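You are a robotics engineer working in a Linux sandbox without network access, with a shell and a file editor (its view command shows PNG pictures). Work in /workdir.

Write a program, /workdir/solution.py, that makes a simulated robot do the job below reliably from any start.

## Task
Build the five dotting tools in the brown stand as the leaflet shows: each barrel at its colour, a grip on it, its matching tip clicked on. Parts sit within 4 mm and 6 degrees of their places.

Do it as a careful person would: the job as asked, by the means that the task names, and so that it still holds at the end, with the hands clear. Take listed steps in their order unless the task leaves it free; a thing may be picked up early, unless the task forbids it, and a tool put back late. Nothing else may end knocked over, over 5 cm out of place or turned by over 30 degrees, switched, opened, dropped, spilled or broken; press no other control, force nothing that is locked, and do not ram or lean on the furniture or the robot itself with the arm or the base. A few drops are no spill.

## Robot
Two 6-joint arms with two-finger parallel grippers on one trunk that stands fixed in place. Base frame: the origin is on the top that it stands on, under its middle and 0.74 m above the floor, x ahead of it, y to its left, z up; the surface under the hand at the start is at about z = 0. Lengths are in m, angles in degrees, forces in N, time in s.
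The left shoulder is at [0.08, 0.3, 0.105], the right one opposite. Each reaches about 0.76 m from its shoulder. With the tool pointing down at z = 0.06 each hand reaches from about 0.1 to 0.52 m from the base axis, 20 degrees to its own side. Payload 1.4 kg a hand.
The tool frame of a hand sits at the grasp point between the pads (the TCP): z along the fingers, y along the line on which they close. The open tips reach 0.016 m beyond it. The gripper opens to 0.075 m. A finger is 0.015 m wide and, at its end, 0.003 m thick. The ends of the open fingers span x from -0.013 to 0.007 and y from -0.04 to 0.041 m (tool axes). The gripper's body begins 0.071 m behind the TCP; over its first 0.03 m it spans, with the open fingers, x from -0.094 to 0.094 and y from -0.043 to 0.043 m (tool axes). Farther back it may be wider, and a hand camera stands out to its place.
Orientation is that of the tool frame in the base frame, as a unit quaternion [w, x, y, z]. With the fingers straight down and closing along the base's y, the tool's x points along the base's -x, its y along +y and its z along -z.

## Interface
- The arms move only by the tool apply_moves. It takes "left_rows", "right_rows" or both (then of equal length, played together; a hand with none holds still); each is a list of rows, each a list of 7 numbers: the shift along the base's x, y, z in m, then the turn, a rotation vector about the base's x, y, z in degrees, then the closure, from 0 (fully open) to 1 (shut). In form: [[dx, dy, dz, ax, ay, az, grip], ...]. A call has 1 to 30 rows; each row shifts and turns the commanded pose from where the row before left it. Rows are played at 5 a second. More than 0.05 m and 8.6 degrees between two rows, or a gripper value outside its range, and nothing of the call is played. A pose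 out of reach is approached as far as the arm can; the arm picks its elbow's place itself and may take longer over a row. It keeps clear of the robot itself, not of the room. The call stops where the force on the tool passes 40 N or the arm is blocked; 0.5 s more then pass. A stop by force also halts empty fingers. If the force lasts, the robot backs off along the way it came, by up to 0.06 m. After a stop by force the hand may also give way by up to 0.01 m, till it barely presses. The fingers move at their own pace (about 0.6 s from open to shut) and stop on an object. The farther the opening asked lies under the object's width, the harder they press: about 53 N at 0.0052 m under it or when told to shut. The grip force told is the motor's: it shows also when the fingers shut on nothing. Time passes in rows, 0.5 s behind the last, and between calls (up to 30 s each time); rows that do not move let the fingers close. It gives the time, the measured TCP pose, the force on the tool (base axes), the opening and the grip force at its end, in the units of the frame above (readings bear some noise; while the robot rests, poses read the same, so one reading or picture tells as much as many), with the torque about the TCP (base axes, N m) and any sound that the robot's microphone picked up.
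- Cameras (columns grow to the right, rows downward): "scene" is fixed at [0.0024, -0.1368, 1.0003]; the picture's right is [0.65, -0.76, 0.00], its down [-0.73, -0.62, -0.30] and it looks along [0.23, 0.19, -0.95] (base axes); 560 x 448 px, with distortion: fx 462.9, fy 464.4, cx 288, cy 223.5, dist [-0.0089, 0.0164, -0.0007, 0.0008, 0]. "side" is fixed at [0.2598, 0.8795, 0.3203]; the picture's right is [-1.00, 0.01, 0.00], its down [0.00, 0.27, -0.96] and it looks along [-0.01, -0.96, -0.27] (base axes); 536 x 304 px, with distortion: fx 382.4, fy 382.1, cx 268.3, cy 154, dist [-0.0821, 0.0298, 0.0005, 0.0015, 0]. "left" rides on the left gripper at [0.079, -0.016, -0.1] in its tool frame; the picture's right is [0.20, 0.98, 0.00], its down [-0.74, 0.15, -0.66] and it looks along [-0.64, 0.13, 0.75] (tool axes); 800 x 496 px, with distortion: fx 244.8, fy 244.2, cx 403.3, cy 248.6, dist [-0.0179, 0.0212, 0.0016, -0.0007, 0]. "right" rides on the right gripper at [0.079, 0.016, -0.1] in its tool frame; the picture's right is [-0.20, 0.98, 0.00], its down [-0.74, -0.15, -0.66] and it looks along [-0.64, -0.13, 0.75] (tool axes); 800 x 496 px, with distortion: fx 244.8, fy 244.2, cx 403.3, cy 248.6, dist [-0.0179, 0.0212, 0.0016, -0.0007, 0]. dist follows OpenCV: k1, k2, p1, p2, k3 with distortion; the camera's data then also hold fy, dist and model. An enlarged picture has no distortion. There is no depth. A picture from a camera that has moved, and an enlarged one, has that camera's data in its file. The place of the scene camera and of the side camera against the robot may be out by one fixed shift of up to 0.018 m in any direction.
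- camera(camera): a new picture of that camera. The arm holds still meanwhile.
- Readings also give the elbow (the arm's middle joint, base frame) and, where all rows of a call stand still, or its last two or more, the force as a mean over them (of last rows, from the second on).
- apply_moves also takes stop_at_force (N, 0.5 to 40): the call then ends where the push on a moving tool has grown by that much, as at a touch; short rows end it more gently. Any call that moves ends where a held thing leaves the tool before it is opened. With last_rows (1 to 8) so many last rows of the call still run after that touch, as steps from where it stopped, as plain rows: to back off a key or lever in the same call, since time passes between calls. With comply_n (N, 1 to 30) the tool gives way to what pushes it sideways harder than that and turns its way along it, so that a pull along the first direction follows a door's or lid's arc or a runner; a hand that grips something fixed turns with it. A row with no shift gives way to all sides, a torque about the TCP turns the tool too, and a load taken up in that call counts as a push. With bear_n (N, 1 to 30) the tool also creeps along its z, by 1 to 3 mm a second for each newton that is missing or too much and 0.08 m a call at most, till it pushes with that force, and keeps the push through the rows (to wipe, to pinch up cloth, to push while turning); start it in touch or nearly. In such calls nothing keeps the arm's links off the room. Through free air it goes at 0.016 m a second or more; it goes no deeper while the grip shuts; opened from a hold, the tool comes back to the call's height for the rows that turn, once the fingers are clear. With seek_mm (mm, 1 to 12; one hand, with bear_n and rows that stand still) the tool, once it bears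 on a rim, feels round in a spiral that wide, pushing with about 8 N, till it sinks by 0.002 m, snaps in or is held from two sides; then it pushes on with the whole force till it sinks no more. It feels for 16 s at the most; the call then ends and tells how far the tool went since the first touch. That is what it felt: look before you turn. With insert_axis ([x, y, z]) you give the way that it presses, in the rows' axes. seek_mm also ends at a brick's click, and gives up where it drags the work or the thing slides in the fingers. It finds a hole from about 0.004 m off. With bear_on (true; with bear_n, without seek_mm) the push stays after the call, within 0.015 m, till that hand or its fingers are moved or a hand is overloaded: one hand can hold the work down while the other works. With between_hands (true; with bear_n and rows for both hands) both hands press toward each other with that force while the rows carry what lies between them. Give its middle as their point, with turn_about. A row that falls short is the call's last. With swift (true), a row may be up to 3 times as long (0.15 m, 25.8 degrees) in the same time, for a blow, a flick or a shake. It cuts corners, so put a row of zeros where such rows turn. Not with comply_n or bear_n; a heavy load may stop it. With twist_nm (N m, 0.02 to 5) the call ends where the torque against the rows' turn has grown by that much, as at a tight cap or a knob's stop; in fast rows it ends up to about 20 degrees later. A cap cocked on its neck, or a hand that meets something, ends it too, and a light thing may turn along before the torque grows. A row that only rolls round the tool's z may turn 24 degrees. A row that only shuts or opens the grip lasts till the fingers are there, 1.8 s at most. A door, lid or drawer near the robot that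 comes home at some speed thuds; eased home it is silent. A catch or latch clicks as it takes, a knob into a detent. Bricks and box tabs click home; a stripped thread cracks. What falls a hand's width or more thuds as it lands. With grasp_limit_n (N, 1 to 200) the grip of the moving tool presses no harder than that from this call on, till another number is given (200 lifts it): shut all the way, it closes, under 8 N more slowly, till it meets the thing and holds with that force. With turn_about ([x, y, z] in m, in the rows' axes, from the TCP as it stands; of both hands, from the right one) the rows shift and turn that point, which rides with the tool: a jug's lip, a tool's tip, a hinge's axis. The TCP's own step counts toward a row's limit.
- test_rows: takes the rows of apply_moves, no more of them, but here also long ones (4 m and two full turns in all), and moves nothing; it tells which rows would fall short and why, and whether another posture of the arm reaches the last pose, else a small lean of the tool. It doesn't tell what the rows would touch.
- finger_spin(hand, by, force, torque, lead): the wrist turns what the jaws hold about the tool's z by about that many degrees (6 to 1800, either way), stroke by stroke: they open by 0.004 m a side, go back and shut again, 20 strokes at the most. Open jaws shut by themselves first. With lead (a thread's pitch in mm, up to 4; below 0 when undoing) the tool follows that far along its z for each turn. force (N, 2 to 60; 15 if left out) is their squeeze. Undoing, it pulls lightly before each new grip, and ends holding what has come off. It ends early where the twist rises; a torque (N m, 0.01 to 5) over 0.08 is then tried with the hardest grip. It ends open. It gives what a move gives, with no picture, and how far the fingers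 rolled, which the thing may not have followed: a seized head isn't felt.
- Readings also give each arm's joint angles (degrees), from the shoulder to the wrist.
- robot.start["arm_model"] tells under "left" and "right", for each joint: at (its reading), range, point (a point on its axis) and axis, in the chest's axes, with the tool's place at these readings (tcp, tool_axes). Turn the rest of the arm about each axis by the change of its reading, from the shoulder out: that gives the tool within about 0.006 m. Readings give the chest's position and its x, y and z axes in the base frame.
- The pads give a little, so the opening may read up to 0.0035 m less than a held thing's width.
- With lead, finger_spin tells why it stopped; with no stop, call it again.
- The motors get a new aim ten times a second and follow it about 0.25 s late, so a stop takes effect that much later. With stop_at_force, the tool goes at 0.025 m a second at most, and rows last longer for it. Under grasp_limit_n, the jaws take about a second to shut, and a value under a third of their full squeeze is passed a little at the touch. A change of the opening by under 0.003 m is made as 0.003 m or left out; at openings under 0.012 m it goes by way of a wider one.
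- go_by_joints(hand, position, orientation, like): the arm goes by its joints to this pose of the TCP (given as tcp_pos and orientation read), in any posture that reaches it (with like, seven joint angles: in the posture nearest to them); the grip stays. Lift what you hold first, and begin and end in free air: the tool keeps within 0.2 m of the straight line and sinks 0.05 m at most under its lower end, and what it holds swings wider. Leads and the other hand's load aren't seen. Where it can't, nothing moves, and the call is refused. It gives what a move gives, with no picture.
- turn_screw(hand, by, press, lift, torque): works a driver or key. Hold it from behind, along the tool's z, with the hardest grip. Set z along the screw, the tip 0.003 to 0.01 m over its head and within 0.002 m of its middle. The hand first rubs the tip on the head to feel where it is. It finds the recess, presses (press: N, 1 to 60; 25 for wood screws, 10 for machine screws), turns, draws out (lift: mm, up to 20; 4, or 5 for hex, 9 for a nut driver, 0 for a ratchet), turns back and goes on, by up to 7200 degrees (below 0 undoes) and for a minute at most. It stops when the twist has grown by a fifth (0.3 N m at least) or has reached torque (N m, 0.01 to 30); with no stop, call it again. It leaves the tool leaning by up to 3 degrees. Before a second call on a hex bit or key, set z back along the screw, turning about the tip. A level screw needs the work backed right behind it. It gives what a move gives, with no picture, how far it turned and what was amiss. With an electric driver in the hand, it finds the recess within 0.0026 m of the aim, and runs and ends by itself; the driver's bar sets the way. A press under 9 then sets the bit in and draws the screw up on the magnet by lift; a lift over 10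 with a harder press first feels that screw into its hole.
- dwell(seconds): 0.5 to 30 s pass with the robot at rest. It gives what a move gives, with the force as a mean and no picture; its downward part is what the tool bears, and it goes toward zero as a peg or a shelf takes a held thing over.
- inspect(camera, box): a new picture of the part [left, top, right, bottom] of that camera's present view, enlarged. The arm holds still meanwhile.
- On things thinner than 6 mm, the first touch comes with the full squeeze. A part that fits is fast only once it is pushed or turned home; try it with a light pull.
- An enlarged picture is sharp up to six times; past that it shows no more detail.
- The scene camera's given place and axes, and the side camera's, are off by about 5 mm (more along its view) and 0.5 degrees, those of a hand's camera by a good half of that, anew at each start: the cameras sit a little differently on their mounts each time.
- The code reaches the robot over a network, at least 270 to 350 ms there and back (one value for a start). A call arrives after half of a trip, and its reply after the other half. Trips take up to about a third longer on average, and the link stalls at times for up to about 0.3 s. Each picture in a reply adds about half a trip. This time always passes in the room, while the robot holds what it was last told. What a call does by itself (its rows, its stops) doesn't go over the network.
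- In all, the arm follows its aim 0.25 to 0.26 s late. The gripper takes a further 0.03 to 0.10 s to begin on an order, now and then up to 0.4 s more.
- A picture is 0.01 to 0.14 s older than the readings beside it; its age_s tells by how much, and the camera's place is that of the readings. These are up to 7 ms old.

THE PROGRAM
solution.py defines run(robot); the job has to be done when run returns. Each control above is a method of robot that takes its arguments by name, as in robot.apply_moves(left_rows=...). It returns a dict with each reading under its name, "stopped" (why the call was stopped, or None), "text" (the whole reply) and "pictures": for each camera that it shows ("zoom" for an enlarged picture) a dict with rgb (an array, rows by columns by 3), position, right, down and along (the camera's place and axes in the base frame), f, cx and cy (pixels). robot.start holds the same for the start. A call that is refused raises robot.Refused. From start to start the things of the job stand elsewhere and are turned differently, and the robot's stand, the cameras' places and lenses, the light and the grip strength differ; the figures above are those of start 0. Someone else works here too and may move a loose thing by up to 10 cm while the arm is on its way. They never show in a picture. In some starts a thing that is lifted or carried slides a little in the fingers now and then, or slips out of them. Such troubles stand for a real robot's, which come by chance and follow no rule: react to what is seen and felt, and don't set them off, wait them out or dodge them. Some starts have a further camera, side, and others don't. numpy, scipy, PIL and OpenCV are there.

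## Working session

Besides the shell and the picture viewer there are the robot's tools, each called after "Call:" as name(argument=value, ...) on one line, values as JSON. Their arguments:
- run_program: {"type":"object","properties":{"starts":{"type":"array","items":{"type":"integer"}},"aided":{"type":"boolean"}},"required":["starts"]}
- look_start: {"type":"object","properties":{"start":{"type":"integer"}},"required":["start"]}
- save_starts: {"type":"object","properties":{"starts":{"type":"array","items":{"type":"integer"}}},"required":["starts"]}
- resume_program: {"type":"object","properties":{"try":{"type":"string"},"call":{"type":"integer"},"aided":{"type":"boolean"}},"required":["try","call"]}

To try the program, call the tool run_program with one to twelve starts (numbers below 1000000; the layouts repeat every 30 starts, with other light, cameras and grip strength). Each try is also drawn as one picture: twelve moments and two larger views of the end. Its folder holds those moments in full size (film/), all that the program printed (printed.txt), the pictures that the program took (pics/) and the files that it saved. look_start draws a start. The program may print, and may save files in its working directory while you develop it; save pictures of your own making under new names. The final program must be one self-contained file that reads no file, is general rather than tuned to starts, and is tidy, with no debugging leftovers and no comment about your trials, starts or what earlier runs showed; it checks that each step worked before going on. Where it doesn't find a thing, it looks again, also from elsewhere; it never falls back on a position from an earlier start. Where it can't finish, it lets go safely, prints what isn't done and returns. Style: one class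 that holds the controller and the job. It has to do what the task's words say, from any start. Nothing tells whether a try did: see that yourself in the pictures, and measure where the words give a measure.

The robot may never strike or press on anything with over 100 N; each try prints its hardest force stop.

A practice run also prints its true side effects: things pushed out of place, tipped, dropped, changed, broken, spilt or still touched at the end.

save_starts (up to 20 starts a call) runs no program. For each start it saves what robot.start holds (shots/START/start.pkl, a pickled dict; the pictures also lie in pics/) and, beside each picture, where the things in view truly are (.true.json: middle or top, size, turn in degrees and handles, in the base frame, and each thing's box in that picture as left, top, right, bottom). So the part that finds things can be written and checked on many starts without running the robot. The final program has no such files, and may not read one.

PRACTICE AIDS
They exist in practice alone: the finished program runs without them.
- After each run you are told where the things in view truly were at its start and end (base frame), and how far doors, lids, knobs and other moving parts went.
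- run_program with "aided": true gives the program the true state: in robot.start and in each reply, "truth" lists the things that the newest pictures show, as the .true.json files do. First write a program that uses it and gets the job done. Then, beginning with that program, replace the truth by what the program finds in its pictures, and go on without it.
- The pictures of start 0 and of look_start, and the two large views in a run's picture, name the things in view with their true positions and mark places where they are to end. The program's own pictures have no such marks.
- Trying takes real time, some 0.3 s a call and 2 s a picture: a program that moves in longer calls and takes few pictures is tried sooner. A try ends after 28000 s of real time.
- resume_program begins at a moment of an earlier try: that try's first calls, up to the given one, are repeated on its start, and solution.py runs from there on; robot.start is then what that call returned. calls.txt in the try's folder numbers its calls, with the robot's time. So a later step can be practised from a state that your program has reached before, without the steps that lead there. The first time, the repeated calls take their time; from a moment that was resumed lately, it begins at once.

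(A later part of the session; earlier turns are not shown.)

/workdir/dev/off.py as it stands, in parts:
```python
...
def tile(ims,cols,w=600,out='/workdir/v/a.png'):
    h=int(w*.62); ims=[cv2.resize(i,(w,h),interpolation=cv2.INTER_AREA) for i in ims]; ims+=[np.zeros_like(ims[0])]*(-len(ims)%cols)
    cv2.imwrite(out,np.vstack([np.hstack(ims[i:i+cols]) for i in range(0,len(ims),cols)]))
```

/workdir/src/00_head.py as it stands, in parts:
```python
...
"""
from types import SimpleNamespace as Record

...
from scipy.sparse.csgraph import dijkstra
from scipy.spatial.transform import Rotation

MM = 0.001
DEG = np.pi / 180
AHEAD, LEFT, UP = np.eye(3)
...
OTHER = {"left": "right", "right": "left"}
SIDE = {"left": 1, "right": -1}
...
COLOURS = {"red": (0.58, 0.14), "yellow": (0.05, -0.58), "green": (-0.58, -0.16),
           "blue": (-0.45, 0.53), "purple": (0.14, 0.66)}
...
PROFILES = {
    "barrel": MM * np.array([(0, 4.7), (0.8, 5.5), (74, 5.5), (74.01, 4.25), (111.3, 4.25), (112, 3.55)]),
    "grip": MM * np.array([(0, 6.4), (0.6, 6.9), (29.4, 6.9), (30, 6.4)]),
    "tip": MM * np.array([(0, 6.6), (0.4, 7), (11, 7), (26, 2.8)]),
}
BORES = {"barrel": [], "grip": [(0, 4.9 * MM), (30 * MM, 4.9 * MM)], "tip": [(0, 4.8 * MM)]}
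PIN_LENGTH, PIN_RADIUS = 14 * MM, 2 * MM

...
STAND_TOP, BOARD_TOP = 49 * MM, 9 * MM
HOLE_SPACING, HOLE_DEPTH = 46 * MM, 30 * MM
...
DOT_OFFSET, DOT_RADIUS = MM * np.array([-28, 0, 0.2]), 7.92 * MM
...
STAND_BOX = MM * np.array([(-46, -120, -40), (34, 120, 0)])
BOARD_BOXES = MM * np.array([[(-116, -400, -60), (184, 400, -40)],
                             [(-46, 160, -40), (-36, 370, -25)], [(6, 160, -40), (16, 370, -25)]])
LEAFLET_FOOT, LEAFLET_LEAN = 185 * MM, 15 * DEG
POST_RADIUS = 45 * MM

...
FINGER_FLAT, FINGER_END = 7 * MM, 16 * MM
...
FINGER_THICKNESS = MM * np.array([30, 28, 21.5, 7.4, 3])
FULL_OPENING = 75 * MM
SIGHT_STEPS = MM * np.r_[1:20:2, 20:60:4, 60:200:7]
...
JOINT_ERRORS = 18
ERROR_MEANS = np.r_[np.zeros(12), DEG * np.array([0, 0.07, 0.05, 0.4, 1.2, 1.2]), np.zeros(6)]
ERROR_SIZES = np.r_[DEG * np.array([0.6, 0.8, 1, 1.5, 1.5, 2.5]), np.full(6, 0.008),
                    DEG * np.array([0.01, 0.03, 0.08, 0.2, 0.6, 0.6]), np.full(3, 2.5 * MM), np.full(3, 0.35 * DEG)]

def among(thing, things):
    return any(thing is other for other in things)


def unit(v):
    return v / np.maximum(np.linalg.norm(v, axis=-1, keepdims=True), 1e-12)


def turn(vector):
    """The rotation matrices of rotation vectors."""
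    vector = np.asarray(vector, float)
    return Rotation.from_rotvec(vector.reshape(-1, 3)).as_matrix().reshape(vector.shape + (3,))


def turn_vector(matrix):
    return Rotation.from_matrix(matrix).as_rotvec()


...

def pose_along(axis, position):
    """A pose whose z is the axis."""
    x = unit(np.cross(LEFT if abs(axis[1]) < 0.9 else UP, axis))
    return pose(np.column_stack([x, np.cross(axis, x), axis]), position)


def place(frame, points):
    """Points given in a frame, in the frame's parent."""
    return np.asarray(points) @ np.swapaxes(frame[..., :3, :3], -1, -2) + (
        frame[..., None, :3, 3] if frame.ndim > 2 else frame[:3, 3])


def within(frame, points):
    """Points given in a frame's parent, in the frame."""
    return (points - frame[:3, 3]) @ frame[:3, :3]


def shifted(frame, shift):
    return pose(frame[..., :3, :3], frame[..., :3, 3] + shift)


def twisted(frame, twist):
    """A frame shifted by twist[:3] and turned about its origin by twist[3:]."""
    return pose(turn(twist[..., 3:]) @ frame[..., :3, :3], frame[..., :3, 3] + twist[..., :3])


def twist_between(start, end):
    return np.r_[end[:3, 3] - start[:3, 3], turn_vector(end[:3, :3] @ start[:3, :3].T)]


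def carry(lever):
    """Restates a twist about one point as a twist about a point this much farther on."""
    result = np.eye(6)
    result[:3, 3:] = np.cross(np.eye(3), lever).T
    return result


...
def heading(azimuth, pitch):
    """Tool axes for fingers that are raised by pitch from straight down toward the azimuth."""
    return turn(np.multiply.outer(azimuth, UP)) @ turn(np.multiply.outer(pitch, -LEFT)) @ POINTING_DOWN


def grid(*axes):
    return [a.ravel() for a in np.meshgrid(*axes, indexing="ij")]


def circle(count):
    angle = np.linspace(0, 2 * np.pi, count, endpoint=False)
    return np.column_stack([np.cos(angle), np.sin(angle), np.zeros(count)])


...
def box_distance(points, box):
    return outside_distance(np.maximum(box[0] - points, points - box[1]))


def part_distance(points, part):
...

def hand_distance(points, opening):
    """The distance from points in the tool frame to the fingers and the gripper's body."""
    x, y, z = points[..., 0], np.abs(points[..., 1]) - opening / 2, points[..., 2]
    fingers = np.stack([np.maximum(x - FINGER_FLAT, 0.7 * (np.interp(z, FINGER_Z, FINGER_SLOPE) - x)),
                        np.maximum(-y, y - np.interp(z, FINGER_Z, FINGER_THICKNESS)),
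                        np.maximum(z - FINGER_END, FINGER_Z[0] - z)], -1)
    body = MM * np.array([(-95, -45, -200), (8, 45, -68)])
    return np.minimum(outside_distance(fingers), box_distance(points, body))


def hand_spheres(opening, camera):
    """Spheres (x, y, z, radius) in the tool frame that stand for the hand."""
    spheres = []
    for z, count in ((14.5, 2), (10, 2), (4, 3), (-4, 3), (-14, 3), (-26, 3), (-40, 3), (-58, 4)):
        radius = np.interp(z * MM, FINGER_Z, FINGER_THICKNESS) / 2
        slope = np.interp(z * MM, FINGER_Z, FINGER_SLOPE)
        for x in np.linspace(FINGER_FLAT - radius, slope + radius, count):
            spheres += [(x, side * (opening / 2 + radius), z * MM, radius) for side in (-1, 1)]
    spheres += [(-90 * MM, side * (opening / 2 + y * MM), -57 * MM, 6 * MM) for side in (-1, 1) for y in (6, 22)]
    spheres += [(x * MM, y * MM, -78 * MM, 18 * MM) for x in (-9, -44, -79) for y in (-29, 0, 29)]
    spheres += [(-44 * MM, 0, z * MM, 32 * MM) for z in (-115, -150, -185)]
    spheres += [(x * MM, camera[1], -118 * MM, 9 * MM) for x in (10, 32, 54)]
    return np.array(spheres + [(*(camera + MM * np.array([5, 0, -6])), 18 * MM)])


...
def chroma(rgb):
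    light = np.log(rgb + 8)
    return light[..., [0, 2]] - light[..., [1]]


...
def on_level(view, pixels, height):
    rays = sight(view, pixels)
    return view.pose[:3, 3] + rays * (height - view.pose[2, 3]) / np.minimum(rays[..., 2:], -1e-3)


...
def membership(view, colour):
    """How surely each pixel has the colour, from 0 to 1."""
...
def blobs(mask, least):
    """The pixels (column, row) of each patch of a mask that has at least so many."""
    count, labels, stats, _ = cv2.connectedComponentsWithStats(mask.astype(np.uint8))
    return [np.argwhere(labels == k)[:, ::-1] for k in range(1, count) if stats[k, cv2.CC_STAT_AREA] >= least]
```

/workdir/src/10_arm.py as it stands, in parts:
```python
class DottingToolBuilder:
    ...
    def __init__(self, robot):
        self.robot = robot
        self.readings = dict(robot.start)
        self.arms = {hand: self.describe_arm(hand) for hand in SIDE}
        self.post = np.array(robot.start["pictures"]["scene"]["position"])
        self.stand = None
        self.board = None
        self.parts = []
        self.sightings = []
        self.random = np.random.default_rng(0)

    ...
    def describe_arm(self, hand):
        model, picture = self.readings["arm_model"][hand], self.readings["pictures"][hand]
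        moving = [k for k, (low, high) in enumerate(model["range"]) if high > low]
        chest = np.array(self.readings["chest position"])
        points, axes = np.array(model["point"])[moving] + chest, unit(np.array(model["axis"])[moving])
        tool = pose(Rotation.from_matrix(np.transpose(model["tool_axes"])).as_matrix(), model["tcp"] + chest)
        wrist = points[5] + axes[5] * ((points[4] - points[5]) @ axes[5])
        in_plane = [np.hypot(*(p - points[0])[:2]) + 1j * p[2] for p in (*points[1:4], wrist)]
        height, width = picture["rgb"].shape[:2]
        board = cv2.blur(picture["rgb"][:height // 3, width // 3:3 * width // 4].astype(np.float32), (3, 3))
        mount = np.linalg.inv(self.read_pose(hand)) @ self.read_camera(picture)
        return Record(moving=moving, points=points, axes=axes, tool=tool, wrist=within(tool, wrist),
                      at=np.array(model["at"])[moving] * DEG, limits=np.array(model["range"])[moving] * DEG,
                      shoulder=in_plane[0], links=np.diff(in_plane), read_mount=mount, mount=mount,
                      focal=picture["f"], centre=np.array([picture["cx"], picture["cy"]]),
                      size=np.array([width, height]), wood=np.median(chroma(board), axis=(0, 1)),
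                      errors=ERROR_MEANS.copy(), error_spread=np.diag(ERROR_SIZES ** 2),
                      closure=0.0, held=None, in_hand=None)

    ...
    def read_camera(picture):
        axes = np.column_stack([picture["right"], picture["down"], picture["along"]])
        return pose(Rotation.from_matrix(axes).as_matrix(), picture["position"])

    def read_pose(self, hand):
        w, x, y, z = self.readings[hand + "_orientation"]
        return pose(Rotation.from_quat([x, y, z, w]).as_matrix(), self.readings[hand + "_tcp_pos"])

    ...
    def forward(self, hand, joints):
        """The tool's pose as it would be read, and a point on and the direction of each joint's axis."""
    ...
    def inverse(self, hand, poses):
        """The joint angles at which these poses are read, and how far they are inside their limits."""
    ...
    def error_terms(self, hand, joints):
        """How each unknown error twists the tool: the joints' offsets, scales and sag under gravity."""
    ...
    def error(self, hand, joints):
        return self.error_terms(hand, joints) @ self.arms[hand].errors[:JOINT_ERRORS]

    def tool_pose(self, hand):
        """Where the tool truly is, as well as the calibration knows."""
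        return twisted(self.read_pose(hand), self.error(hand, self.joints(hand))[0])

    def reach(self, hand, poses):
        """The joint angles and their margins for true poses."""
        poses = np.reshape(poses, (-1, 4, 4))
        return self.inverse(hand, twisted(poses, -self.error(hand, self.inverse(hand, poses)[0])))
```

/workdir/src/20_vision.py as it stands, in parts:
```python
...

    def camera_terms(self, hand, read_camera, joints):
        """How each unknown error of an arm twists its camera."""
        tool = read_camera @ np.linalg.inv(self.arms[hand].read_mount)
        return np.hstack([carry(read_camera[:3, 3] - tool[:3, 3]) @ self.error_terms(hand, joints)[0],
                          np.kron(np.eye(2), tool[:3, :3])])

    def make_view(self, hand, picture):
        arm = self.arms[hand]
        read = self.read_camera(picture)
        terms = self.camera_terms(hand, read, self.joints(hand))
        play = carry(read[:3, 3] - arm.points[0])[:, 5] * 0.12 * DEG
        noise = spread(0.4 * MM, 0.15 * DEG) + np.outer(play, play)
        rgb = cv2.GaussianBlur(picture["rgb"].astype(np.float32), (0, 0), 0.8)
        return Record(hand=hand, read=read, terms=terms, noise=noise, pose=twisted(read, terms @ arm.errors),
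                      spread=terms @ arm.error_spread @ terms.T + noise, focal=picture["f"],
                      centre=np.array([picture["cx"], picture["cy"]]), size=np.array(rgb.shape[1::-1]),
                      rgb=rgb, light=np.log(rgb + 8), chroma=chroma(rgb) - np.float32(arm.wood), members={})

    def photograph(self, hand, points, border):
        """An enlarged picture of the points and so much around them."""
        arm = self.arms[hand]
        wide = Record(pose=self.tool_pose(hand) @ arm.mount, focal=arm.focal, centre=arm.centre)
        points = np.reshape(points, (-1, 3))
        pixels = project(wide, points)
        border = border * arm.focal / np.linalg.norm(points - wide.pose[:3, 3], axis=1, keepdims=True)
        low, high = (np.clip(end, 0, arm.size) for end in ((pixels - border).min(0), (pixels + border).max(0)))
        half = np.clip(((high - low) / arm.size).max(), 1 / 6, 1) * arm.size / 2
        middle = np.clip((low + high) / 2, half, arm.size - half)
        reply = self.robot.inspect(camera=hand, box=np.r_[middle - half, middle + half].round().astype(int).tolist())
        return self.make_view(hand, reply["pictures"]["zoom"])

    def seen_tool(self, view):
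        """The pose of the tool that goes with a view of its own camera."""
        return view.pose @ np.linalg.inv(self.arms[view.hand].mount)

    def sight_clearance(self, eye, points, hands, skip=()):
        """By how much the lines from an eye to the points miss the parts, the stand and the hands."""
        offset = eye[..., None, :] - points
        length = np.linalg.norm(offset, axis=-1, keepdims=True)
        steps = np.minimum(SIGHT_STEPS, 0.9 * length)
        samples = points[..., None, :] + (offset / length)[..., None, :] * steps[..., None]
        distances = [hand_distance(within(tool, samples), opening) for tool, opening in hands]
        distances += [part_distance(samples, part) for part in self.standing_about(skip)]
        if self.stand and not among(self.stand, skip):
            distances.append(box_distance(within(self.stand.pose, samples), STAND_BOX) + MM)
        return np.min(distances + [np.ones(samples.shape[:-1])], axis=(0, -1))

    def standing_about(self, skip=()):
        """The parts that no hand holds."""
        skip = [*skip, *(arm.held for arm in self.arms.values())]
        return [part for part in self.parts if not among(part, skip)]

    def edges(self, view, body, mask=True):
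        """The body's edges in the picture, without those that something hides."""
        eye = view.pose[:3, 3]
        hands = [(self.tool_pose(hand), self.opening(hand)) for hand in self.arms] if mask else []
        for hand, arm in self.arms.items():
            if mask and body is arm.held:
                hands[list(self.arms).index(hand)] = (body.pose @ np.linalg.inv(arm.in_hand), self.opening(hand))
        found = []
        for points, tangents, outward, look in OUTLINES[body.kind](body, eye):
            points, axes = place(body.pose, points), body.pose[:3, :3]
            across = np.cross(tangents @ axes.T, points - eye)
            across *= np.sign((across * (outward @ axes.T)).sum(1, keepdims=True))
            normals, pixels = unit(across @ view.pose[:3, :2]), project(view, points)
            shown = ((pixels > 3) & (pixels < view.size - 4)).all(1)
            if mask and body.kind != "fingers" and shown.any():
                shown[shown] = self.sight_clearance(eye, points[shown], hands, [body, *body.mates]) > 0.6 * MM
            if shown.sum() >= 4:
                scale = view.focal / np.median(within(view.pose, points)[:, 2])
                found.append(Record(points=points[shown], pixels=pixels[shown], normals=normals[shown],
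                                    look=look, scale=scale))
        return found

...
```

View /workdir/v/a.png

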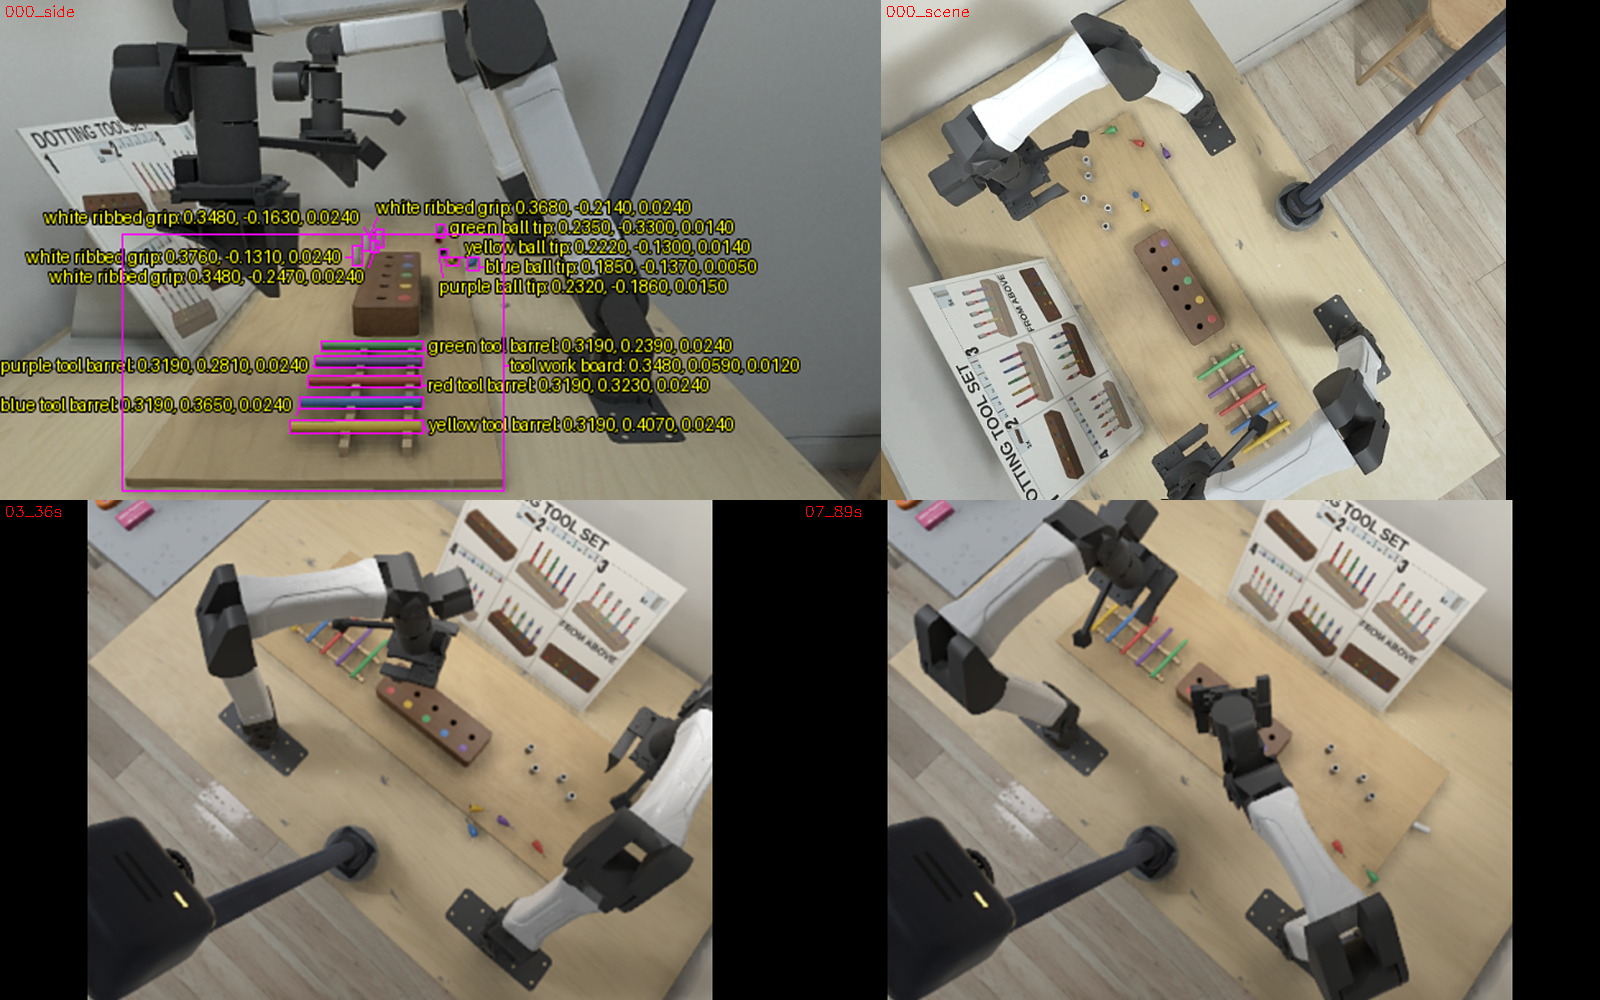

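```bash
cd /workdir && python3 - <<'E'
import re
p='src/00_head.py'; s=open(p).read()
s=s.replace('(0, 6.6), (0.4, 7), (11, 7), (26, 2.8)','(0, 6.6), (0.4, 7), (12, 7), (25, 2.9)')
s=s.replace('PIN_LENGTH, PIN_RADIUS = 14 * MM, 2 * MM','''PIN_LENGTH, PIN_RADIUS = 15 * MM, 2 * MM
# Where a part's origin ends on its barrel, the heights at which it may be held, and the least height of a finger on it.
SEAT_HEIGHTS = {"grip": 74 * MM, "tip": 104 * MM}
HOLD_HEIGHTS = {"barrel": MM * np.array([84, 90]), "grip": MM * np.array([18, 23]), "tip": MM * np.array([7, 9, 10.5, 12])}
LOWEST_HOLD = {"barrel": 75 * MM, "grip": 8 * MM, "tip": 2.3 * MM}''')
s=s.replace('POST_RADIUS = 45 * MM','POST_RADIUS = 55 * MM\nBASE_BOXES = MM * np.array([[(-40, -100, 0), (40, 100, 22)], [(-38, -38, 0), (45, 38, 130)]])')
s=s.replace('FULL_OPENING = 75 * MM','FULL_OPENING, PAD_MIDDLE = 75 * MM, 1.5 * MM\nHOVER = 50 * MM')
s=s.replace('''def pose_along(axis, position):
    """A pose whose z is the axis."""
    x = unit(np.cross(LEFT if abs(axis[1]) < 0.9 else UP, axis))
''','''def pose_along(axis, position):
    """A pose whose z is the axis; if that lies flat, its x points down."""
    x = unit(np.cross(LEFT if abs(axis[2]) > 0.8 else np.cross(UP, axis), axis))
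''')
s=s.replace('''def hand_distance(''','''def part_spheres(kind):
    """Spheres (x, y, z, radius) in a part's frame that stand for it."""
    profile = PROFILES[kind]
    heights = np.arange(4 * MM, profile[-1, 0] + (PIN_LENGTH if kind == "tip" else 0), 7 * MM)
    return np.column_stack([0 * heights, 0 * heights, heights, np.interp(heights, *profile.T)])


def part_points(part):
    """Points all over a part's surface."""
    return place(part.pose, np.vstack([r * circle(12) + h * UP for h, r in PROFILES[part.kind]]))


def middle(part):
    return place(part.pose, PROFILES[part.kind][-1, 0] / 2 * UP)


def grasps(kind):
    """Poses of the tool in a part's frame, their pitches, depths and heights, and which leave its lower end free."""
    pitch, depth, height = grid(DEG * np.r_[-112:-60:10, -20:60:10, 57:115:5], MM * np.array([3.5, 5, 7, 10]),
                                HOLD_HEIGHTS[kind])
    rotation = heading(0 * pitch, pitch)
    contact = PAD_MIDDLE * AHEAD + np.outer(FINGER_END - depth, UP)
    lowest = height - (FINGER_FLAT - PAD_MIDDLE) * np.sin(pitch) - depth * np.cos(pitch)
    tools = pose(rotation, np.outer(height, UP) - np.einsum("nij,nj->ni", rotation, contact))
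    return tools, pitch, depth, height, (lowest > LOWEST_HOLD[kind]) & (pitch >= 0) & (pitch < 95 * DEG)


def hand_distance(''')
s=s.replace('''    spheres += [(-44 * MM, 0, z * MM, 32 * MM) for z in (-115, -150, -185)]
''','''    spheres += [(-44 * MM, 0, z * MM, 32 * MM) for z in (-115, -150)] + [(-44 * MM, 0, -185 * MM, 42 * MM)]
''')
open(p,'w').write(s)

p='src/10_arm.py'; s=open(p).read()
s=s.replace('''        self.post = np.array(robot.start["pictures"]["scene"]["position"])
        self.stand = None
        self.board = None
        self.parts = []
        self.sightings = []
''','''        self.covariance = block_diag(np.diag(np.tile(ERROR_SIZES, 2) ** 2),
                                     spread(MM * np.array([20, 20, 2]), DEG * np.array([0.1, 0.1, 3])))
        self.stand = None
        self.parts = []
''')
s=s.replace('''errors=ERROR_MEANS.copy(), error_spread=np.diag(ERROR_SIZES ** 2),
                      closure=0.0''','''errors=ERROR_MEANS.copy(), slots=np.arange(24) + 24 * list(SIDE).index(hand),
                      closure=0.0''')
s=s.replace('''        return self.inverse(hand, twisted(poses, -self.error(hand, self.inverse(hand, poses)[0])))
''','''        joints, margin = self.inverse(hand, poses)
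        for _ in range(2):
            joints, margin = self.inverse(hand, twisted(poses, -self.error(hand, joints)))
        return joints, margin
''')
open(p,'w').write(s)

p='src/20_vision.py'; s=open(p).read()
a=s.index('    def camera_terms'); b=s.index('    def photograph')
s=s[:a]+'''    def make_view(self, hand, picture):
        """A picture, with its camera's likely pose and how each unknown of the calibration bears on that."""
        arm = self.arms[hand]
        read = self.read_camera(picture)
        tool, eye = self.read_pose(hand), read[:3, 3]
        terms = np.zeros((6, len(self.covariance)))
        terms[:, arm.slots] = np.hstack([carry(eye - tool[:3, 3]) @ self.error_terms(hand, self.joints(hand))[0],
                                         np.kron(np.eye(2), tool[:3, :3])])
        if self.stand:
            terms[:, -6:] = -carry(eye - self.stand.pose[:3, 3])
        play = carry(eye - arm.points[0])[:, 5] * 0.12 * DEG
        noise = spread(0.4 * MM, 0.15 * DEG) + np.outer(play, play)
        rgb = cv2.GaussianBlur(picture["rgb"].astype(np.float32), (0, 0), 0.8)
        return Record(hand=hand, read=read, terms=terms, pose=twisted(read, terms[:, arm.slots] @ arm.errors),
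                      spread=terms @ self.covariance @ terms.T + noise, focal=picture["f"],
                      centre=np.array([picture["cx"], picture["cy"]]), size=np.array(rgb.shape[1::-1]),
                      hands=[(self.tool_pose(name), self.opening(name)) for name in self.arms],
                      rgb=rgb, light=np.log(rgb + 8), chroma=chroma(rgb) - np.float32(arm.wood), members={})

'''+s[b:]
s=s.replace('''        middle = np.clip((low + high) / 2, half, arm.size - half)
        reply = self.robot.inspect(camera=hand, box=np.r_[middle - half, middle + half].round().astype(int).tolist())
''','''        centre = np.clip((low + high) / 2, half, arm.size - half)
        reply = self.robot.inspect(camera=hand, box=np.r_[centre - half, centre + half].round().astype(int).tolist())
''')
a=s.index('    def sight_clearance'); b=s.index('        found = []')
s=s[:a]+'''    def sight_clearance(self, eye, points, hands, skip=()):
        """By how much the lines from an eye to the points miss the parts, the stand and the hands."""
        offset = eye[..., None, :] - points
        length = np.linalg.norm(offset, axis=-1, keepdims=True)
        steps = np.minimum(SIGHT_STEPS, 0.9 * length)
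        samples = points[..., None, :] + (offset / length)[..., None, :] * steps[..., None]
        distances = [hand_distance(within(tool, samples), opening) for tool, opening in hands]
        distances += [part_distance(samples, part) for part in self.parts if not among(part, skip)]
        if self.stand and not among(self.stand, skip):
            distances.append(box_distance(within(self.stand.pose, samples), STAND_BOX) + MM)
        return np.min(distances + [np.ones(samples.shape[:-1])], axis=(0, -1))

    def edges(self, view, body):
        """The body's edges in the picture, without those that something hides."""
        eye = view.pose[:3, 3]
'''+s[b:]
s=s.replace('''            if mask and body.kind != "fingers" and shown.any():
                shown[shown] = self.sight_clearance(eye, points[shown], hands, [body, *body.mates]) > 0.6 * MM''','''            if body.kind != "fingers" and shown.any():
                shown[shown] = self.sight_clearance(eye, points[shown], view.hands, [body]) > 0.6 * MM''')
open(p,'w').write(s)
E
cat > src/30_motion.py <<'E'

    # ----- Keeping clear -----

    def spheres(self, hand, joints, opening, laden=False):
        """The centres (by posture) and radii of spheres for the hand, its load if laden, and last the arm's links."""
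        arm = self.arms[hand]
        tools, points, axes = self.forward(hand, joints)
        tools = twisted(tools, self.error(hand, joints))
        local = hand_spheres(opening, arm.mount[:3, 3])
        if laden and arm.held:
            load = part_spheres(arm.held.kind)
            local = np.vstack([local, np.column_stack([place(arm.in_hand, load[:, :3]), load[:, 3]])])
        links = [points[:, 4], points[:, 3]]
        links += [points[:, k] + share * (points[:, k + 1] - points[:, k])
                  for k in (2, 1) for share in (0.8, 0.6, 0.4, 0.2, 0)]
        centres = np.concatenate([place(tools, local[:, :3]), np.stack(links, 1)], 1)
        return centres, np.r_[local[:, 3], np.full(LINK_SPHERES, 42 * MM)]

    def other_arm(self, hand):
        other = OTHER[hand]
        centres, radii = self.spheres(other, self.joints(other), self.opening(other), laden=True)
        return centres[0], radii

    def room_distance(self, points, skip=()):
        """The distance from points to the table, the post, the board with what it bears, and the parts."""
        distances = [points[..., 2], np.hypot(points[..., 0], points[..., 1]) - POST_RADIUS]
        if self.stand:
            local = within(self.stand.pose, points)
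            distances += [box_distance(local, box) for box in (STAND_BOX, *BOARD_BOXES)]
            leaflet = (local - LEAFLET_FOOT) @ turn(LEAFLET_LEAN * LEFT)
            distances.append(box_distance(leaflet, LEAFLET_BOX) - 5 * MM)
        result = np.min(distances, axis=0)
        for part in self.parts:
            if not among(part, skip):
                near = np.abs(points - middle(part)).max(-1) < (0.11 if part.kind == "barrel" else 0.07)
                result[near] = np.minimum(result[near], part_distance(points[near], part))
        return result

    def clearance(self, hand, joints, opening, skip=(), arm_spheres=None, floor=None):
        """How far each posture keeps from the room, from the arm's own base and from the other arm's spheres.

        With a floor, the hand is on its way: it and its load keep above that height too.
        """
        arm = self.arms[hand]
        centres, radii = self.spheres(hand, joints, opening, laden=floor is not None)
        distance = self.room_distance(centres, [*skip, arm.held])
        own = centres[:, :-LINK_SPHERES]
        limits = [box_distance(own - arm.points[0] * (1, 1, 0), box) - 6 * MM for box in BASE_BOXES]
        limits += [np.linalg.norm(own - centres[:, [k]], axis=-1) - 42 * MM for k in range(-5, 0)]
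        distance[:, :-LINK_SPHERES] = np.min([distance[:, :-LINK_SPHERES], *limits], axis=0)
        if arm_spheres:
            apart = (cdist(centres.reshape(-1, 3), arm_spheres[0]) - arm_spheres[1]).min(1)
            distance = np.minimum(distance, apart.reshape(distance.shape) - ARM_GAP)
        if floor is not None:
            distance = np.minimum(distance, centres[..., 2] - floor)
        return (distance - radii).min(1)

    def plan_path(self, hand, goal):
        """Postures that lead to the goal by straight moves of the joints, or None."""
        arm, start = self.arms[hand], self.joints(hand)
        others, opening = self.other_arm(hand), self.opening(hand)

        def clearance(joints):
            return self.clearance(hand, joints, opening, arm_spheres=others, floor=TRAVEL_FLOOR)

        ends = np.array([start, goal])
        at_ends = clearance(ends) - 2 * MM

        def free(joints):
            needed = (at_ends + 0.03 * cdist(joints * JOINT_WEIGHTS, ends * JOINT_WEIGHTS)).min(1)
            return clearance(joints) > np.minimum(needed, TRAVEL_GAP)

        def free_between(a, b):
            return free(np.linspace(a, b, 3 + int(np.linalg.norm((b - a) * JOINT_WEIGHTS) / 0.02))).all()

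        if free_between(start, goal):
            return ends
        tools = self.forward(hand, ends)[0]
        moved = [shifted(tools, rise * UP - back * tools[:, :3, 2]) for rise in (0, 0.03, 0.06, 0.1, 0.15)
                 for back in (0, 0.04, 0.08)]
        raised, margins = self.inverse(hand, np.concatenate(moved[1:]))
        mixed = start + self.random.uniform(size=(250, 6)) * (goal - start)
        mixed += self.random.normal(size=(250, 6)) * self.random.uniform(0.05, 0.5, (250, 1))
        nodes = np.vstack([raised[margins > 0], np.clip(mixed, *(arm.limits + (3 * DEG, -3 * DEG)).T)])
        nodes = np.vstack([ends, nodes[free(nodes)]])
        costs, checked = cdist(nodes * JOINT_WEIGHTS, nodes * JOINT_WEIGHTS) + 0.15, set()
        for _ in range(400):
            lengths, before = dijkstra(costs, indices=0, return_predecessors=True)
            if np.isinf(lengths[1]):
                break
            route = [1]
            while route[0]:
                route.insert(0, before[route[0]])
            for leg in set(zip(route, route[1:])) - checked:
                if not free_between(*nodes[list(leg)]):
                    costs[leg] = np.inf
                    break
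                checked.add(leg)
            else:
                return nodes[route]
        return None

    # ----- Moving -----

    def play(self, hand, twists, **options):
        """Plays twists as rows. Returns why they were stopped, if they were."""
        arm = self.arms[hand]
        rows = [[*twist[:3].tolist(), *(twist[3:] / DEG).tolist(), arm.closure] for twist in twists]
        for chunk in np.array_split(np.arange(len(rows)), -(-len(rows) // 30)):
            reply = self.robot.apply_moves(**{hand + "_rows": [rows[k] for k in chunk]}, **options)
            self.readings.update(reply)
            if arm.held:
                arm.held.pose = self.tool_pose(hand) @ arm.in_hand
            if reply["stopped"]:
                return reply["stopped"]
        return None

    def set_opening(self, hand, opening, **options):
        closure = float(np.clip(1 - opening / FULL_OPENING, 0, 1))
        if closure != self.arms[hand].closure:
            self.arms[hand].closure = closure
            self.play(hand, np.zeros((1, 6)), **options)

    def glide(self, hand, target, step=15 * MM, **options):
        """Moves the tool in a straight line to a true pose. Returns why it was stopped, if it was."""
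        twist = twist_between(self.read_pose(hand), self.forward(hand, self.reach(hand, target)[0])[0][0])
        count = int(1 + max(np.linalg.norm(twist[:3]) / step, np.linalg.norm(twist[3:]) / (4 * DEG)))
        return self.play(hand, np.tile(twist / count, (count, 1)), **options)

    def travel(self, hand, goal, make_way=True):
        """Takes the arm to a posture through free air; the other arm makes way if it has to."""
        if np.abs(goal - self.joints(hand)).max() < 0.7 * DEG:
            return
        if make_way:
            self.make_way(hand, goal)
        path = self.plan_path(hand, goal)
        if path is None and make_way:
            self.rest(OTHER[hand])
            path = self.plan_path(hand, goal)
        if path is None:
            raise RuntimeError(f"the {hand} arm finds no free way")
        twists = []
        for start, end in zip(path, path[1:]):
            tools = self.forward(hand, np.linspace(start, end, 200))[0]
            shifts = np.linalg.norm(np.diff(tools[:, :3, 3], axis=0), axis=1)
            turns = np.linalg.norm(turn_vector(tools[1:, :3, :3] @ tools[:-1, :3, :3].transpose(0, 2, 1)), axis=1)
            covered = np.r_[0, np.cumsum(np.maximum(shifts / (32 * MM), turns / (7.8 * DEG)))]
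            speeds = np.r_[0, 0.5, np.ones(int(covered[-1])), 0.5]
            shares = np.interp(np.cumsum(speeds) / speeds.sum() * covered[-1], covered, np.linspace(0, 1, 200))
            tools = self.forward(hand, start + np.outer(shares, end - start))[0]
            twists += [twist_between(a, b) for a, b in zip(tools, tools[1:])]
        stopped = self.play(hand, twists)
        missed = twist_between(self.read_pose(hand), self.forward(hand, goal)[0][0])
        if stopped or np.linalg.norm(missed[:3]) > 20 * MM:
            raise RuntimeError(f"the {hand} arm did not get there: {stopped}")

    def make_way(self, hand, postures):
        """Sends the other arm to its rest if it is where this arm has to be."""
        centres, radii = self.spheres(hand, postures, self.opening(hand), laden=True)
        others, other_radii = self.other_arm(hand)
        apart = (cdist(centres.reshape(-1, 3), others) - other_radii).min(1).reshape(-1, len(radii)) - radii
        if apart.min() < ARM_GAP:
            self.rest(OTHER[hand])

    def rest(self, hand):
        goal = self.reach(hand, pose(heading(0, 30 * DEG), (0.33, 0.33 * SIDE[hand], 0.22)))[0][0]
        self.travel(hand, goal, make_way=False)

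    def viewpoint(self, hand, points, cost, distances=(0.14, 0.22), hands=(), arm_spheres=None, skip=()):
        """The posture, the present one or another, from which the hand's camera sees the points at the least cost.

        The cost is a function of the tools' poses and of the directions from the points to the camera.
        """
        arm, count, uniform = self.arms[hand], 6000, self.random.uniform
        points = np.reshape(points, (-1, 3))
        target = points.mean(0)
        rotations = heading(uniform(-np.pi, np.pi, count), uniform(-30, 85, count) * DEG)
        looks = unit(np.column_stack([uniform(-0.45, 0, count), uniform(-0.7, 0.7, count), np.ones(count)]))
        reaches = arm.mount[:3, 3] + looks * uniform(*distances, (count, 1))
        tools = pose(rotations, target - np.einsum("nij,nj->ni", rotations, reaches))
        joints, margins = self.reach(hand, tools)
        joints = np.vstack([self.joints(hand), joints[margins > 4 * DEG]])
        tools = np.concatenate([self.tool_pose(hand)[None], tools[margins > 4 * DEG]])
        cameras = tools @ arm.mount
        eyes = cameras[:, :3, 3]
        local = place(np.linalg.inv(cameras), points)
        pixels = local[..., :2] / np.maximum(local[..., 2:], MM) * arm.focal + arm.centre
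        costs = cost(tools, unit(eyes - target)) + 0.3 * np.linalg.norm((joints - joints[0]) * JOINT_WEIGHTS, axis=1)
        costs += 2 * ((pixels < 12) | (pixels > arm.size - 12)).any(-1).mean(-1)
        costs += 3 * np.linalg.norm(eyes - target, axis=1)
        costs[0] -= 0.25
        best, least = None, np.inf
        for batch in np.array_split(np.argsort(costs), 1 + len(costs) // 60):
            if costs[batch[0]] > least:
                break
            clear = self.clearance(hand, joints[batch], self.opening(hand), (), arm_spheres, TRAVEL_FLOOR - 15 * MM)
            for k in batch[clear > np.where(batch == 0, 4 * MM, 8 * MM)]:
                if costs[k] < least:
                    sights = self.sight_clearance(eyes[k], points, [(tools[k], self.opening(hand)), *hands], skip)
                    total = costs[k] + 3 * np.clip(1 - sights / MM, 0, 1).mean()
                    best, least = (joints[k], total) if total < least else (best, least)
        return best
E
cat > src/40_calibrate.py <<'E'

    # ----- The stand and the calibration -----

    def look_down(self, hand, spot, radius, distances=(0.2, 0.26)):
        """A picture from above of all that lies within the radius of a spot, if the arm can take one."""
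        points = spot + radius * circle(6)
        goal = self.viewpoint(hand, points, lambda tools, eyes: 4 * (1 - eyes[:, 2]), distances, skip=self.parts)
        if goal is None:
            return None
        self.travel(hand, goal)
        return self.photograph(hand, points, 15 * MM)

    def find_stand(self):
        """Looks for five dots of the five colours in a row."""
        for x, y in ((0.27, 0.06), (0.27, -0.1), (0.27, 0.2), (0.37, 0), (0.2, 0)):
            for hand in self.arms:
                view = self.look_down(hand, np.array([x, y, STAND_TOP]), 0.16, (0.24, 0.3))
                dots = []
                for colour in COLOURS if view else ():
                    for pixels in blobs(membership(view, colour) > 0.5, 25):
                        centre, radius = cv2.minEnclosingCircle(np.float32(on_level(view, pixels, STAND_TOP)[:, :2] / MM))
                        if abs(radius * MM - DOT_RADIUS) < 2.5 * MM:
                            dots.append((colour, np.array([*centre, 0]) * MM + STAND_TOP * UP))
                for (_, first), (_, last) in permutations(dots, 2):
                    along = unit(last - first)
                    row = [colour for spot in np.linspace(first, last, 5) for colour, dot in dots
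                           if np.linalg.norm(dot - spot) < 5 * MM]
                    length = np.linalg.norm(last - first)
                    if along[1] > 0 and sorted(row) == sorted(COLOURS) and abs(length / HOLE_SPACING - 4) < 0.4:
                        axes = np.column_stack([np.cross(along, UP), along, UP])
                        holes = {colour: (k - 2) * HOLE_SPACING * LEFT for k, colour in enumerate(row)}
                        self.stand = Record(kind="stand", holes=holes,
                                            pose=pose(axes, (first + last) / 2 - axes @ (DOT_OFFSET * AHEAD)))
                        return
        raise RuntimeError("the stand was not found")

    def calibrate_camera(self, hand):
        """Finds how the camera sits on the hand from its picture of the fingers."""
        arm = self.arms[hand]
        tips = np.array([(0, side * self.opening(hand) / 2, FINGER_END / 2) for side in (-1, 1)])
        view = self.photograph(hand, place(self.tool_pose(hand), tips), 14 * MM)
        arm.read_mount = np.linalg.inv(self.read_pose(hand)) @ view.read
        arm.mount = arm.read_mount
        fingers = Record(kind="fingers", pose=self.seen_tool(view), opening=self.opening(hand))
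        view.spread = spread(ERROR_SIZES[-6], ERROR_SIZES[-1])
        if self.fit([view], [fingers], [FIXED], 7 * MM).min() < 0.5:
            return False
        arm.mount = np.linalg.inv(fingers.pose) @ view.pose
        arm.errors[JOINT_ERRORS:] = twist_between(arm.read_mount, arm.mount)
        lever, slots = carry(arm.mount[:3, 3]), arm.slots[JOINT_ERRORS:]
        self.covariance[np.ix_(slots, slots)] = lever @ spread(0.4 * MM, ERROR_SIZES[-1]) @ lever.T
        return True

    def calibrate_arm(self, hand):
        """Learns the arm's errors, and the stand's place, from pictures of the stand from all sides."""
        points = place(self.stand.pose, [hole + offset for hole in self.stand.holes.values()
                                         for offset in (DOT_OFFSET, 0)])
        camera_known, views = self.calibrate_camera(hand), 0
        for azimuth, pitch in CALIBRATION_HEADINGS:
            wanted = heading(-SIDE[hand] * azimuth * DEG, pitch * DEG)
            goal = self.viewpoint(hand, points, lambda tools, eyes: 6 * np.linalg.norm(
                turn_vector(tools[:, :3, :3] @ wanted.T), axis=1), (0.15, 0.22))
            if goal is None:
                continue
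            self.travel(hand, goal)
            camera_known = camera_known or self.calibrate_camera(hand)
            view = self.photograph(hand, points, 14 * MM)
            expected, uncertainty = view.pose, view.spread
            view.spread = spread(5 * MM, 2 * DEG)
            if self.fit([view], [self.stand], [FIXED], 20 * MM if views < 2 else 8 * MM).min() < 0.75:
                continue
            gain = self.covariance @ view.terms.T @ np.linalg.inv(uncertainty)
            change = gain @ twist_between(expected, view.pose)
            self.covariance -= gain @ view.terms @ self.covariance
            self.stand.pose = twisted(self.stand.pose, change[-6:])
            for arm in self.arms.values():
                arm.errors += change[arm.slots]
                arm.mount = twisted(arm.read_mount, arm.errors[JOINT_ERRORS:])
            views += 1
        if views < 3 or not camera_known:
            raise RuntimeError(f"the {hand} arm could not be calibrated")
E
python3 - <<'E'
p='/workdir/src/00_head.py'; s=open(p).read()
s=s.replace('from types import','from itertools import permutations\nfrom types import')
s=s.replace('from scipy.spatial.transform','from scipy.spatial.distance import cdist\nfrom scipy.spatial.transform')
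s=s.replace('LEAFLET_FOOT, LEAFLET_LEAN = 185 * MM, 15 * DEG','LEAFLET_FOOT, LEAFLET_LEAN = MM * np.array([185, 0, -49]), 15 * DEG\nLEAFLET_BOX = MM * np.array([(0, -300, 0), (100, 300, 330)])')
s=s.replace('HOVER = 50 * MM','''HOVER = 50 * MM
LINK_SPHERES, ARM_GAP, TRAVEL_GAP, TRAVEL_FLOOR = 12, 8 * MM, 12 * MM, 45 * MM
JOINT_WEIGHTS = np.array([1, 1, 1, 0.6, 0.6, 0.4])''')
s=s.replace('''

def among(''','''CALIBRATION_HEADINGS = [(0, 0), (75, 10), (45, 35), (55, 60), (10, 55), (-15, 25)]
FIXED = 1e-12 * np.eye(6)


def among(''',1)
open(p,'w').write(s)
E
cat > src/90_debug.py <<'E'


import json, pickle, time, traceback
np.set_printoptions(precision=2, suppress=True, linewidth=200)
LOG = open('notes.txt', 'w', buffering=1)
def note(*a): print(*a, file=LOG)
def tw(t): return f'{(t[:3]*1000).round(2)} {(t[3:]/DEG).round(2)}'
class Proxy:
    def __init__(s, r): s.r = r; s.start = r.start; s.Refused = r.Refused; s.n = 0; s.truth = {}
    def __getattr__(s, name):
        def f(**k):
            r = getattr(s.r, name)(**k); s.n += 1
            if r.get('truth'): s.truth = r['truth']
            if name != 'inspect' and name != 'camera':
                h = 'left' if 'left_rows' in k else 'right'; rows = np.array(k.get(h + '_rows', [[0] * 7]))
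                extra = {a: b for a, b in r.items() if a not in s.start and a not in ('stopped', 'text', 'pictures') and b}
                note(f"  #{s.n} t={r.get('t')} {h[0]} n={len(rows)} d={(rows[:,:3].sum(0)*1000).round(1)} w={rows[:,3:6].sum(0).round(1)} g={rows[-1,6]:.2f}", {a: b for a, b in k.items() if 'rows' not in a} or '',
                     'p', (np.array(r[h + '_tcp_pos']) * 1000).round(1), 'F', r[h + '_wrist_force'], 'o', r[h + '_opening'], r[h + '_grip_force'], r['stopped'] or '', extra or '')
            return r
        return f
class Debug(DottingToolBuilder):
    count = 0
    quiet = False
    def make_view(self, hand, picture):
        v = super().make_view(hand, picture); v.n = getattr(self.robot, 'n', 0); return v
    def fit(self, views, bodies, spreads, reach):
        before = [t.pose.copy() for t in [*views, *bodies]]; t0 = time.process_time()
        s = super().fit(views, bodies, spreads, reach)
        if self.quiet: return s
        self.count += 1
        note(f'    fit{self.count} pics', [v.n for v in views], [b.kind for b in bodies], 'support', s.round(2).tolist(), ' | '.join(tw(twist_between(a, t.pose)) for a, t, sp in zip(before, [*views, *bodies], [v.spread for v in views] + spreads) if sp.max() > 1e-11), f'{time.process_time()-t0:.1f}s')
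        ims = []
        for v in views:
            o = np.ascontiguousarray(v.rgb[:, :, ::-1].astype('uint8'))
            for body in bodies:
                for e in self.edges(v, body):
                    for p in e.pixels: cv2.circle(o, tuple((p * 8).astype(int).tolist()), 8, (0, 255, 255) if e.look != 'dark' else (255, 0, 255), -1, cv2.LINE_AA, 3)
            ims.append(cv2.resize(o, (800, 496)))
        cv2.imwrite(f'fit{self.count:03d}.jpg', np.hstack(ims[:3]), [cv2.IMWRITE_JPEG_QUALITY, 85])
        return s
    def dump(self, name):
        d = {k: v for k, v in self.__dict__.items() if k != 'robot'}
        d['readings'] = {k: v for k, v in self.readings.items() if k != 'pictures'}
        def plain(x):
            if isinstance(x, Record): return x
            return x
        pickle.dump(d, open(name + '.pkl', 'wb'))
E
cat > build.sh <<'E'
#!/bin/bash
# build.sh [tail files...]
cd /workdir; cat src/[0-8]*.py "$@" > solution.py; python3 -c "import ast;ast.parse(open('/workdir/solution.py').read())"; wc -l solution.py
E
chmod +x build.sh
cat > dev/r1.py <<'E'
def run(robot):
    b = Debug(Proxy(robot))
    try:
        b.find_stand(); note('stand', b.stand.pose[:3,3]*1000, list(b.stand.holes))
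        for h in b.arms:
            b.calibrate_arm(h); note('stand', b.stand.pose[:3,3]*1000, turn_vector(b.stand.pose[:3,:3])/DEG, b.arms[h].errors[:6]/DEG, tw(b.arms[h].errors[18:]))
        views=[]
        for h,x,y in (('right',-.1,-.1),('right',.07,-.19),('right',-.1,-.25),('right',.07,-.35),('right',-.1,-.4),('left',0,.265)):
            v=b.look_down(h, place(b.stand.pose,[x,y,-.04]), 0.1)
            if v: v.rgb=v.rgb.astype('float16'); v.light=v.chroma=None; views.append(v)
        b.views=views; b.dump('state')
    except Exception: note(traceback.format_exc()); print(traceback.format_exc())
E
./build.sh src/90_debug.py dev/r1.py
```

```text
952 solution.py
```

Call:
run_program(starts=[0])

```text
start 0: the program ran to its end; ended at 68 s after 41 calls; force stops 0; side effects: none; picture: runs/008_start0/film.png
truly, at the start (base frame, m): red tool barrel middle [0.319, 0.323, 0.024], turned 90.0 degrees; white ribbed grip middle [0.376, -0.131, 0.024], turned -54.0 degrees; yellow tool barrel middle [0.319, 0.407, 0.024], turned 90.0 degrees; white ribbed grip middle [0.348, -0.163, 0.024], turned -90.0 degrees; green tool barrel middle [0.319, 0.239, 0.024], turned 90.0 degrees; white ribbed grip middle [0.368, -0.214, 0.024], turned 72.0 degrees; blue tool barrel middle [0.319, 0.365, 0.024], turned 90.0 degrees; white ribbed grip middle [0.348, -0.247, 0.024], turned -90.0 degrees; purple tool barrel middle [0.319, 0.281, 0.024], turned 90.0 degrees; white ribbed grip middle [0.37, -0.358, 0.007], turned 13.0 degrees; red ball tip middle [0.234, -0.264, 0.014], turned -106.0 degrees; yellow ball tip middle [0.222, -0.13, 0.014], turned -55.0 degrees; green ball tip middle [0.235, -0.33, 0.014], turned 75.0 degrees; blue ball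 tip middle [0.185, -0.137, 0.005], turned 147.0 degrees; purple ball tip middle [0.232, -0.186, 0.015], turned -85.0 degrees; tool work board middle [0.348, 0.059, 0.012], turned -90.0 degrees
truly, at the end (base frame, m): red tool barrel middle [0.319, 0.323, 0.024], turned 90.0 degrees; white ribbed grip middle [0.376, -0.131, 0.024], turned -54.0 degrees; yellow tool barrel middle [0.319, 0.407, 0.024], turned 90.0 degrees; white ribbed grip middle [0.348, -0.163, 0.024], turned -90.0 degrees; green tool barrel middle [0.319, 0.239, 0.024], turned 90.0 degrees; white ribbed grip middle [0.368, -0.214, 0.024], turned 72.0 degrees; blue tool barrel middle [0.319, 0.365, 0.024], turned 90.0 degrees; white ribbed grip middle [0.348, -0.247, 0.024], turned -90.0 degrees; purple tool barrel middle [0.319, 0.281, 0.024], turned 90.0 degrees; white ribbed grip middle [0.37, -0.358, 0.007], turned 13.0 degrees; red ball tip middle [0.234, -0.264, 0.014], turned -106.0 degrees; yellow ball tip middle [0.222, -0.13, 0.014], turned -55.0 degrees; green ball tip middle [0.235, -0.33, 0.014], turned 75.0 degrees; blue ball tip middle [0.185, -0.137, 0.005], turned 147.0 degrees; purple ball tip middle [0.232, -0.186, 0.015], turned -85.0 degrees; brown tool stand middle [0.308, 0.059, 0.029], turned -90.0 degrees
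```

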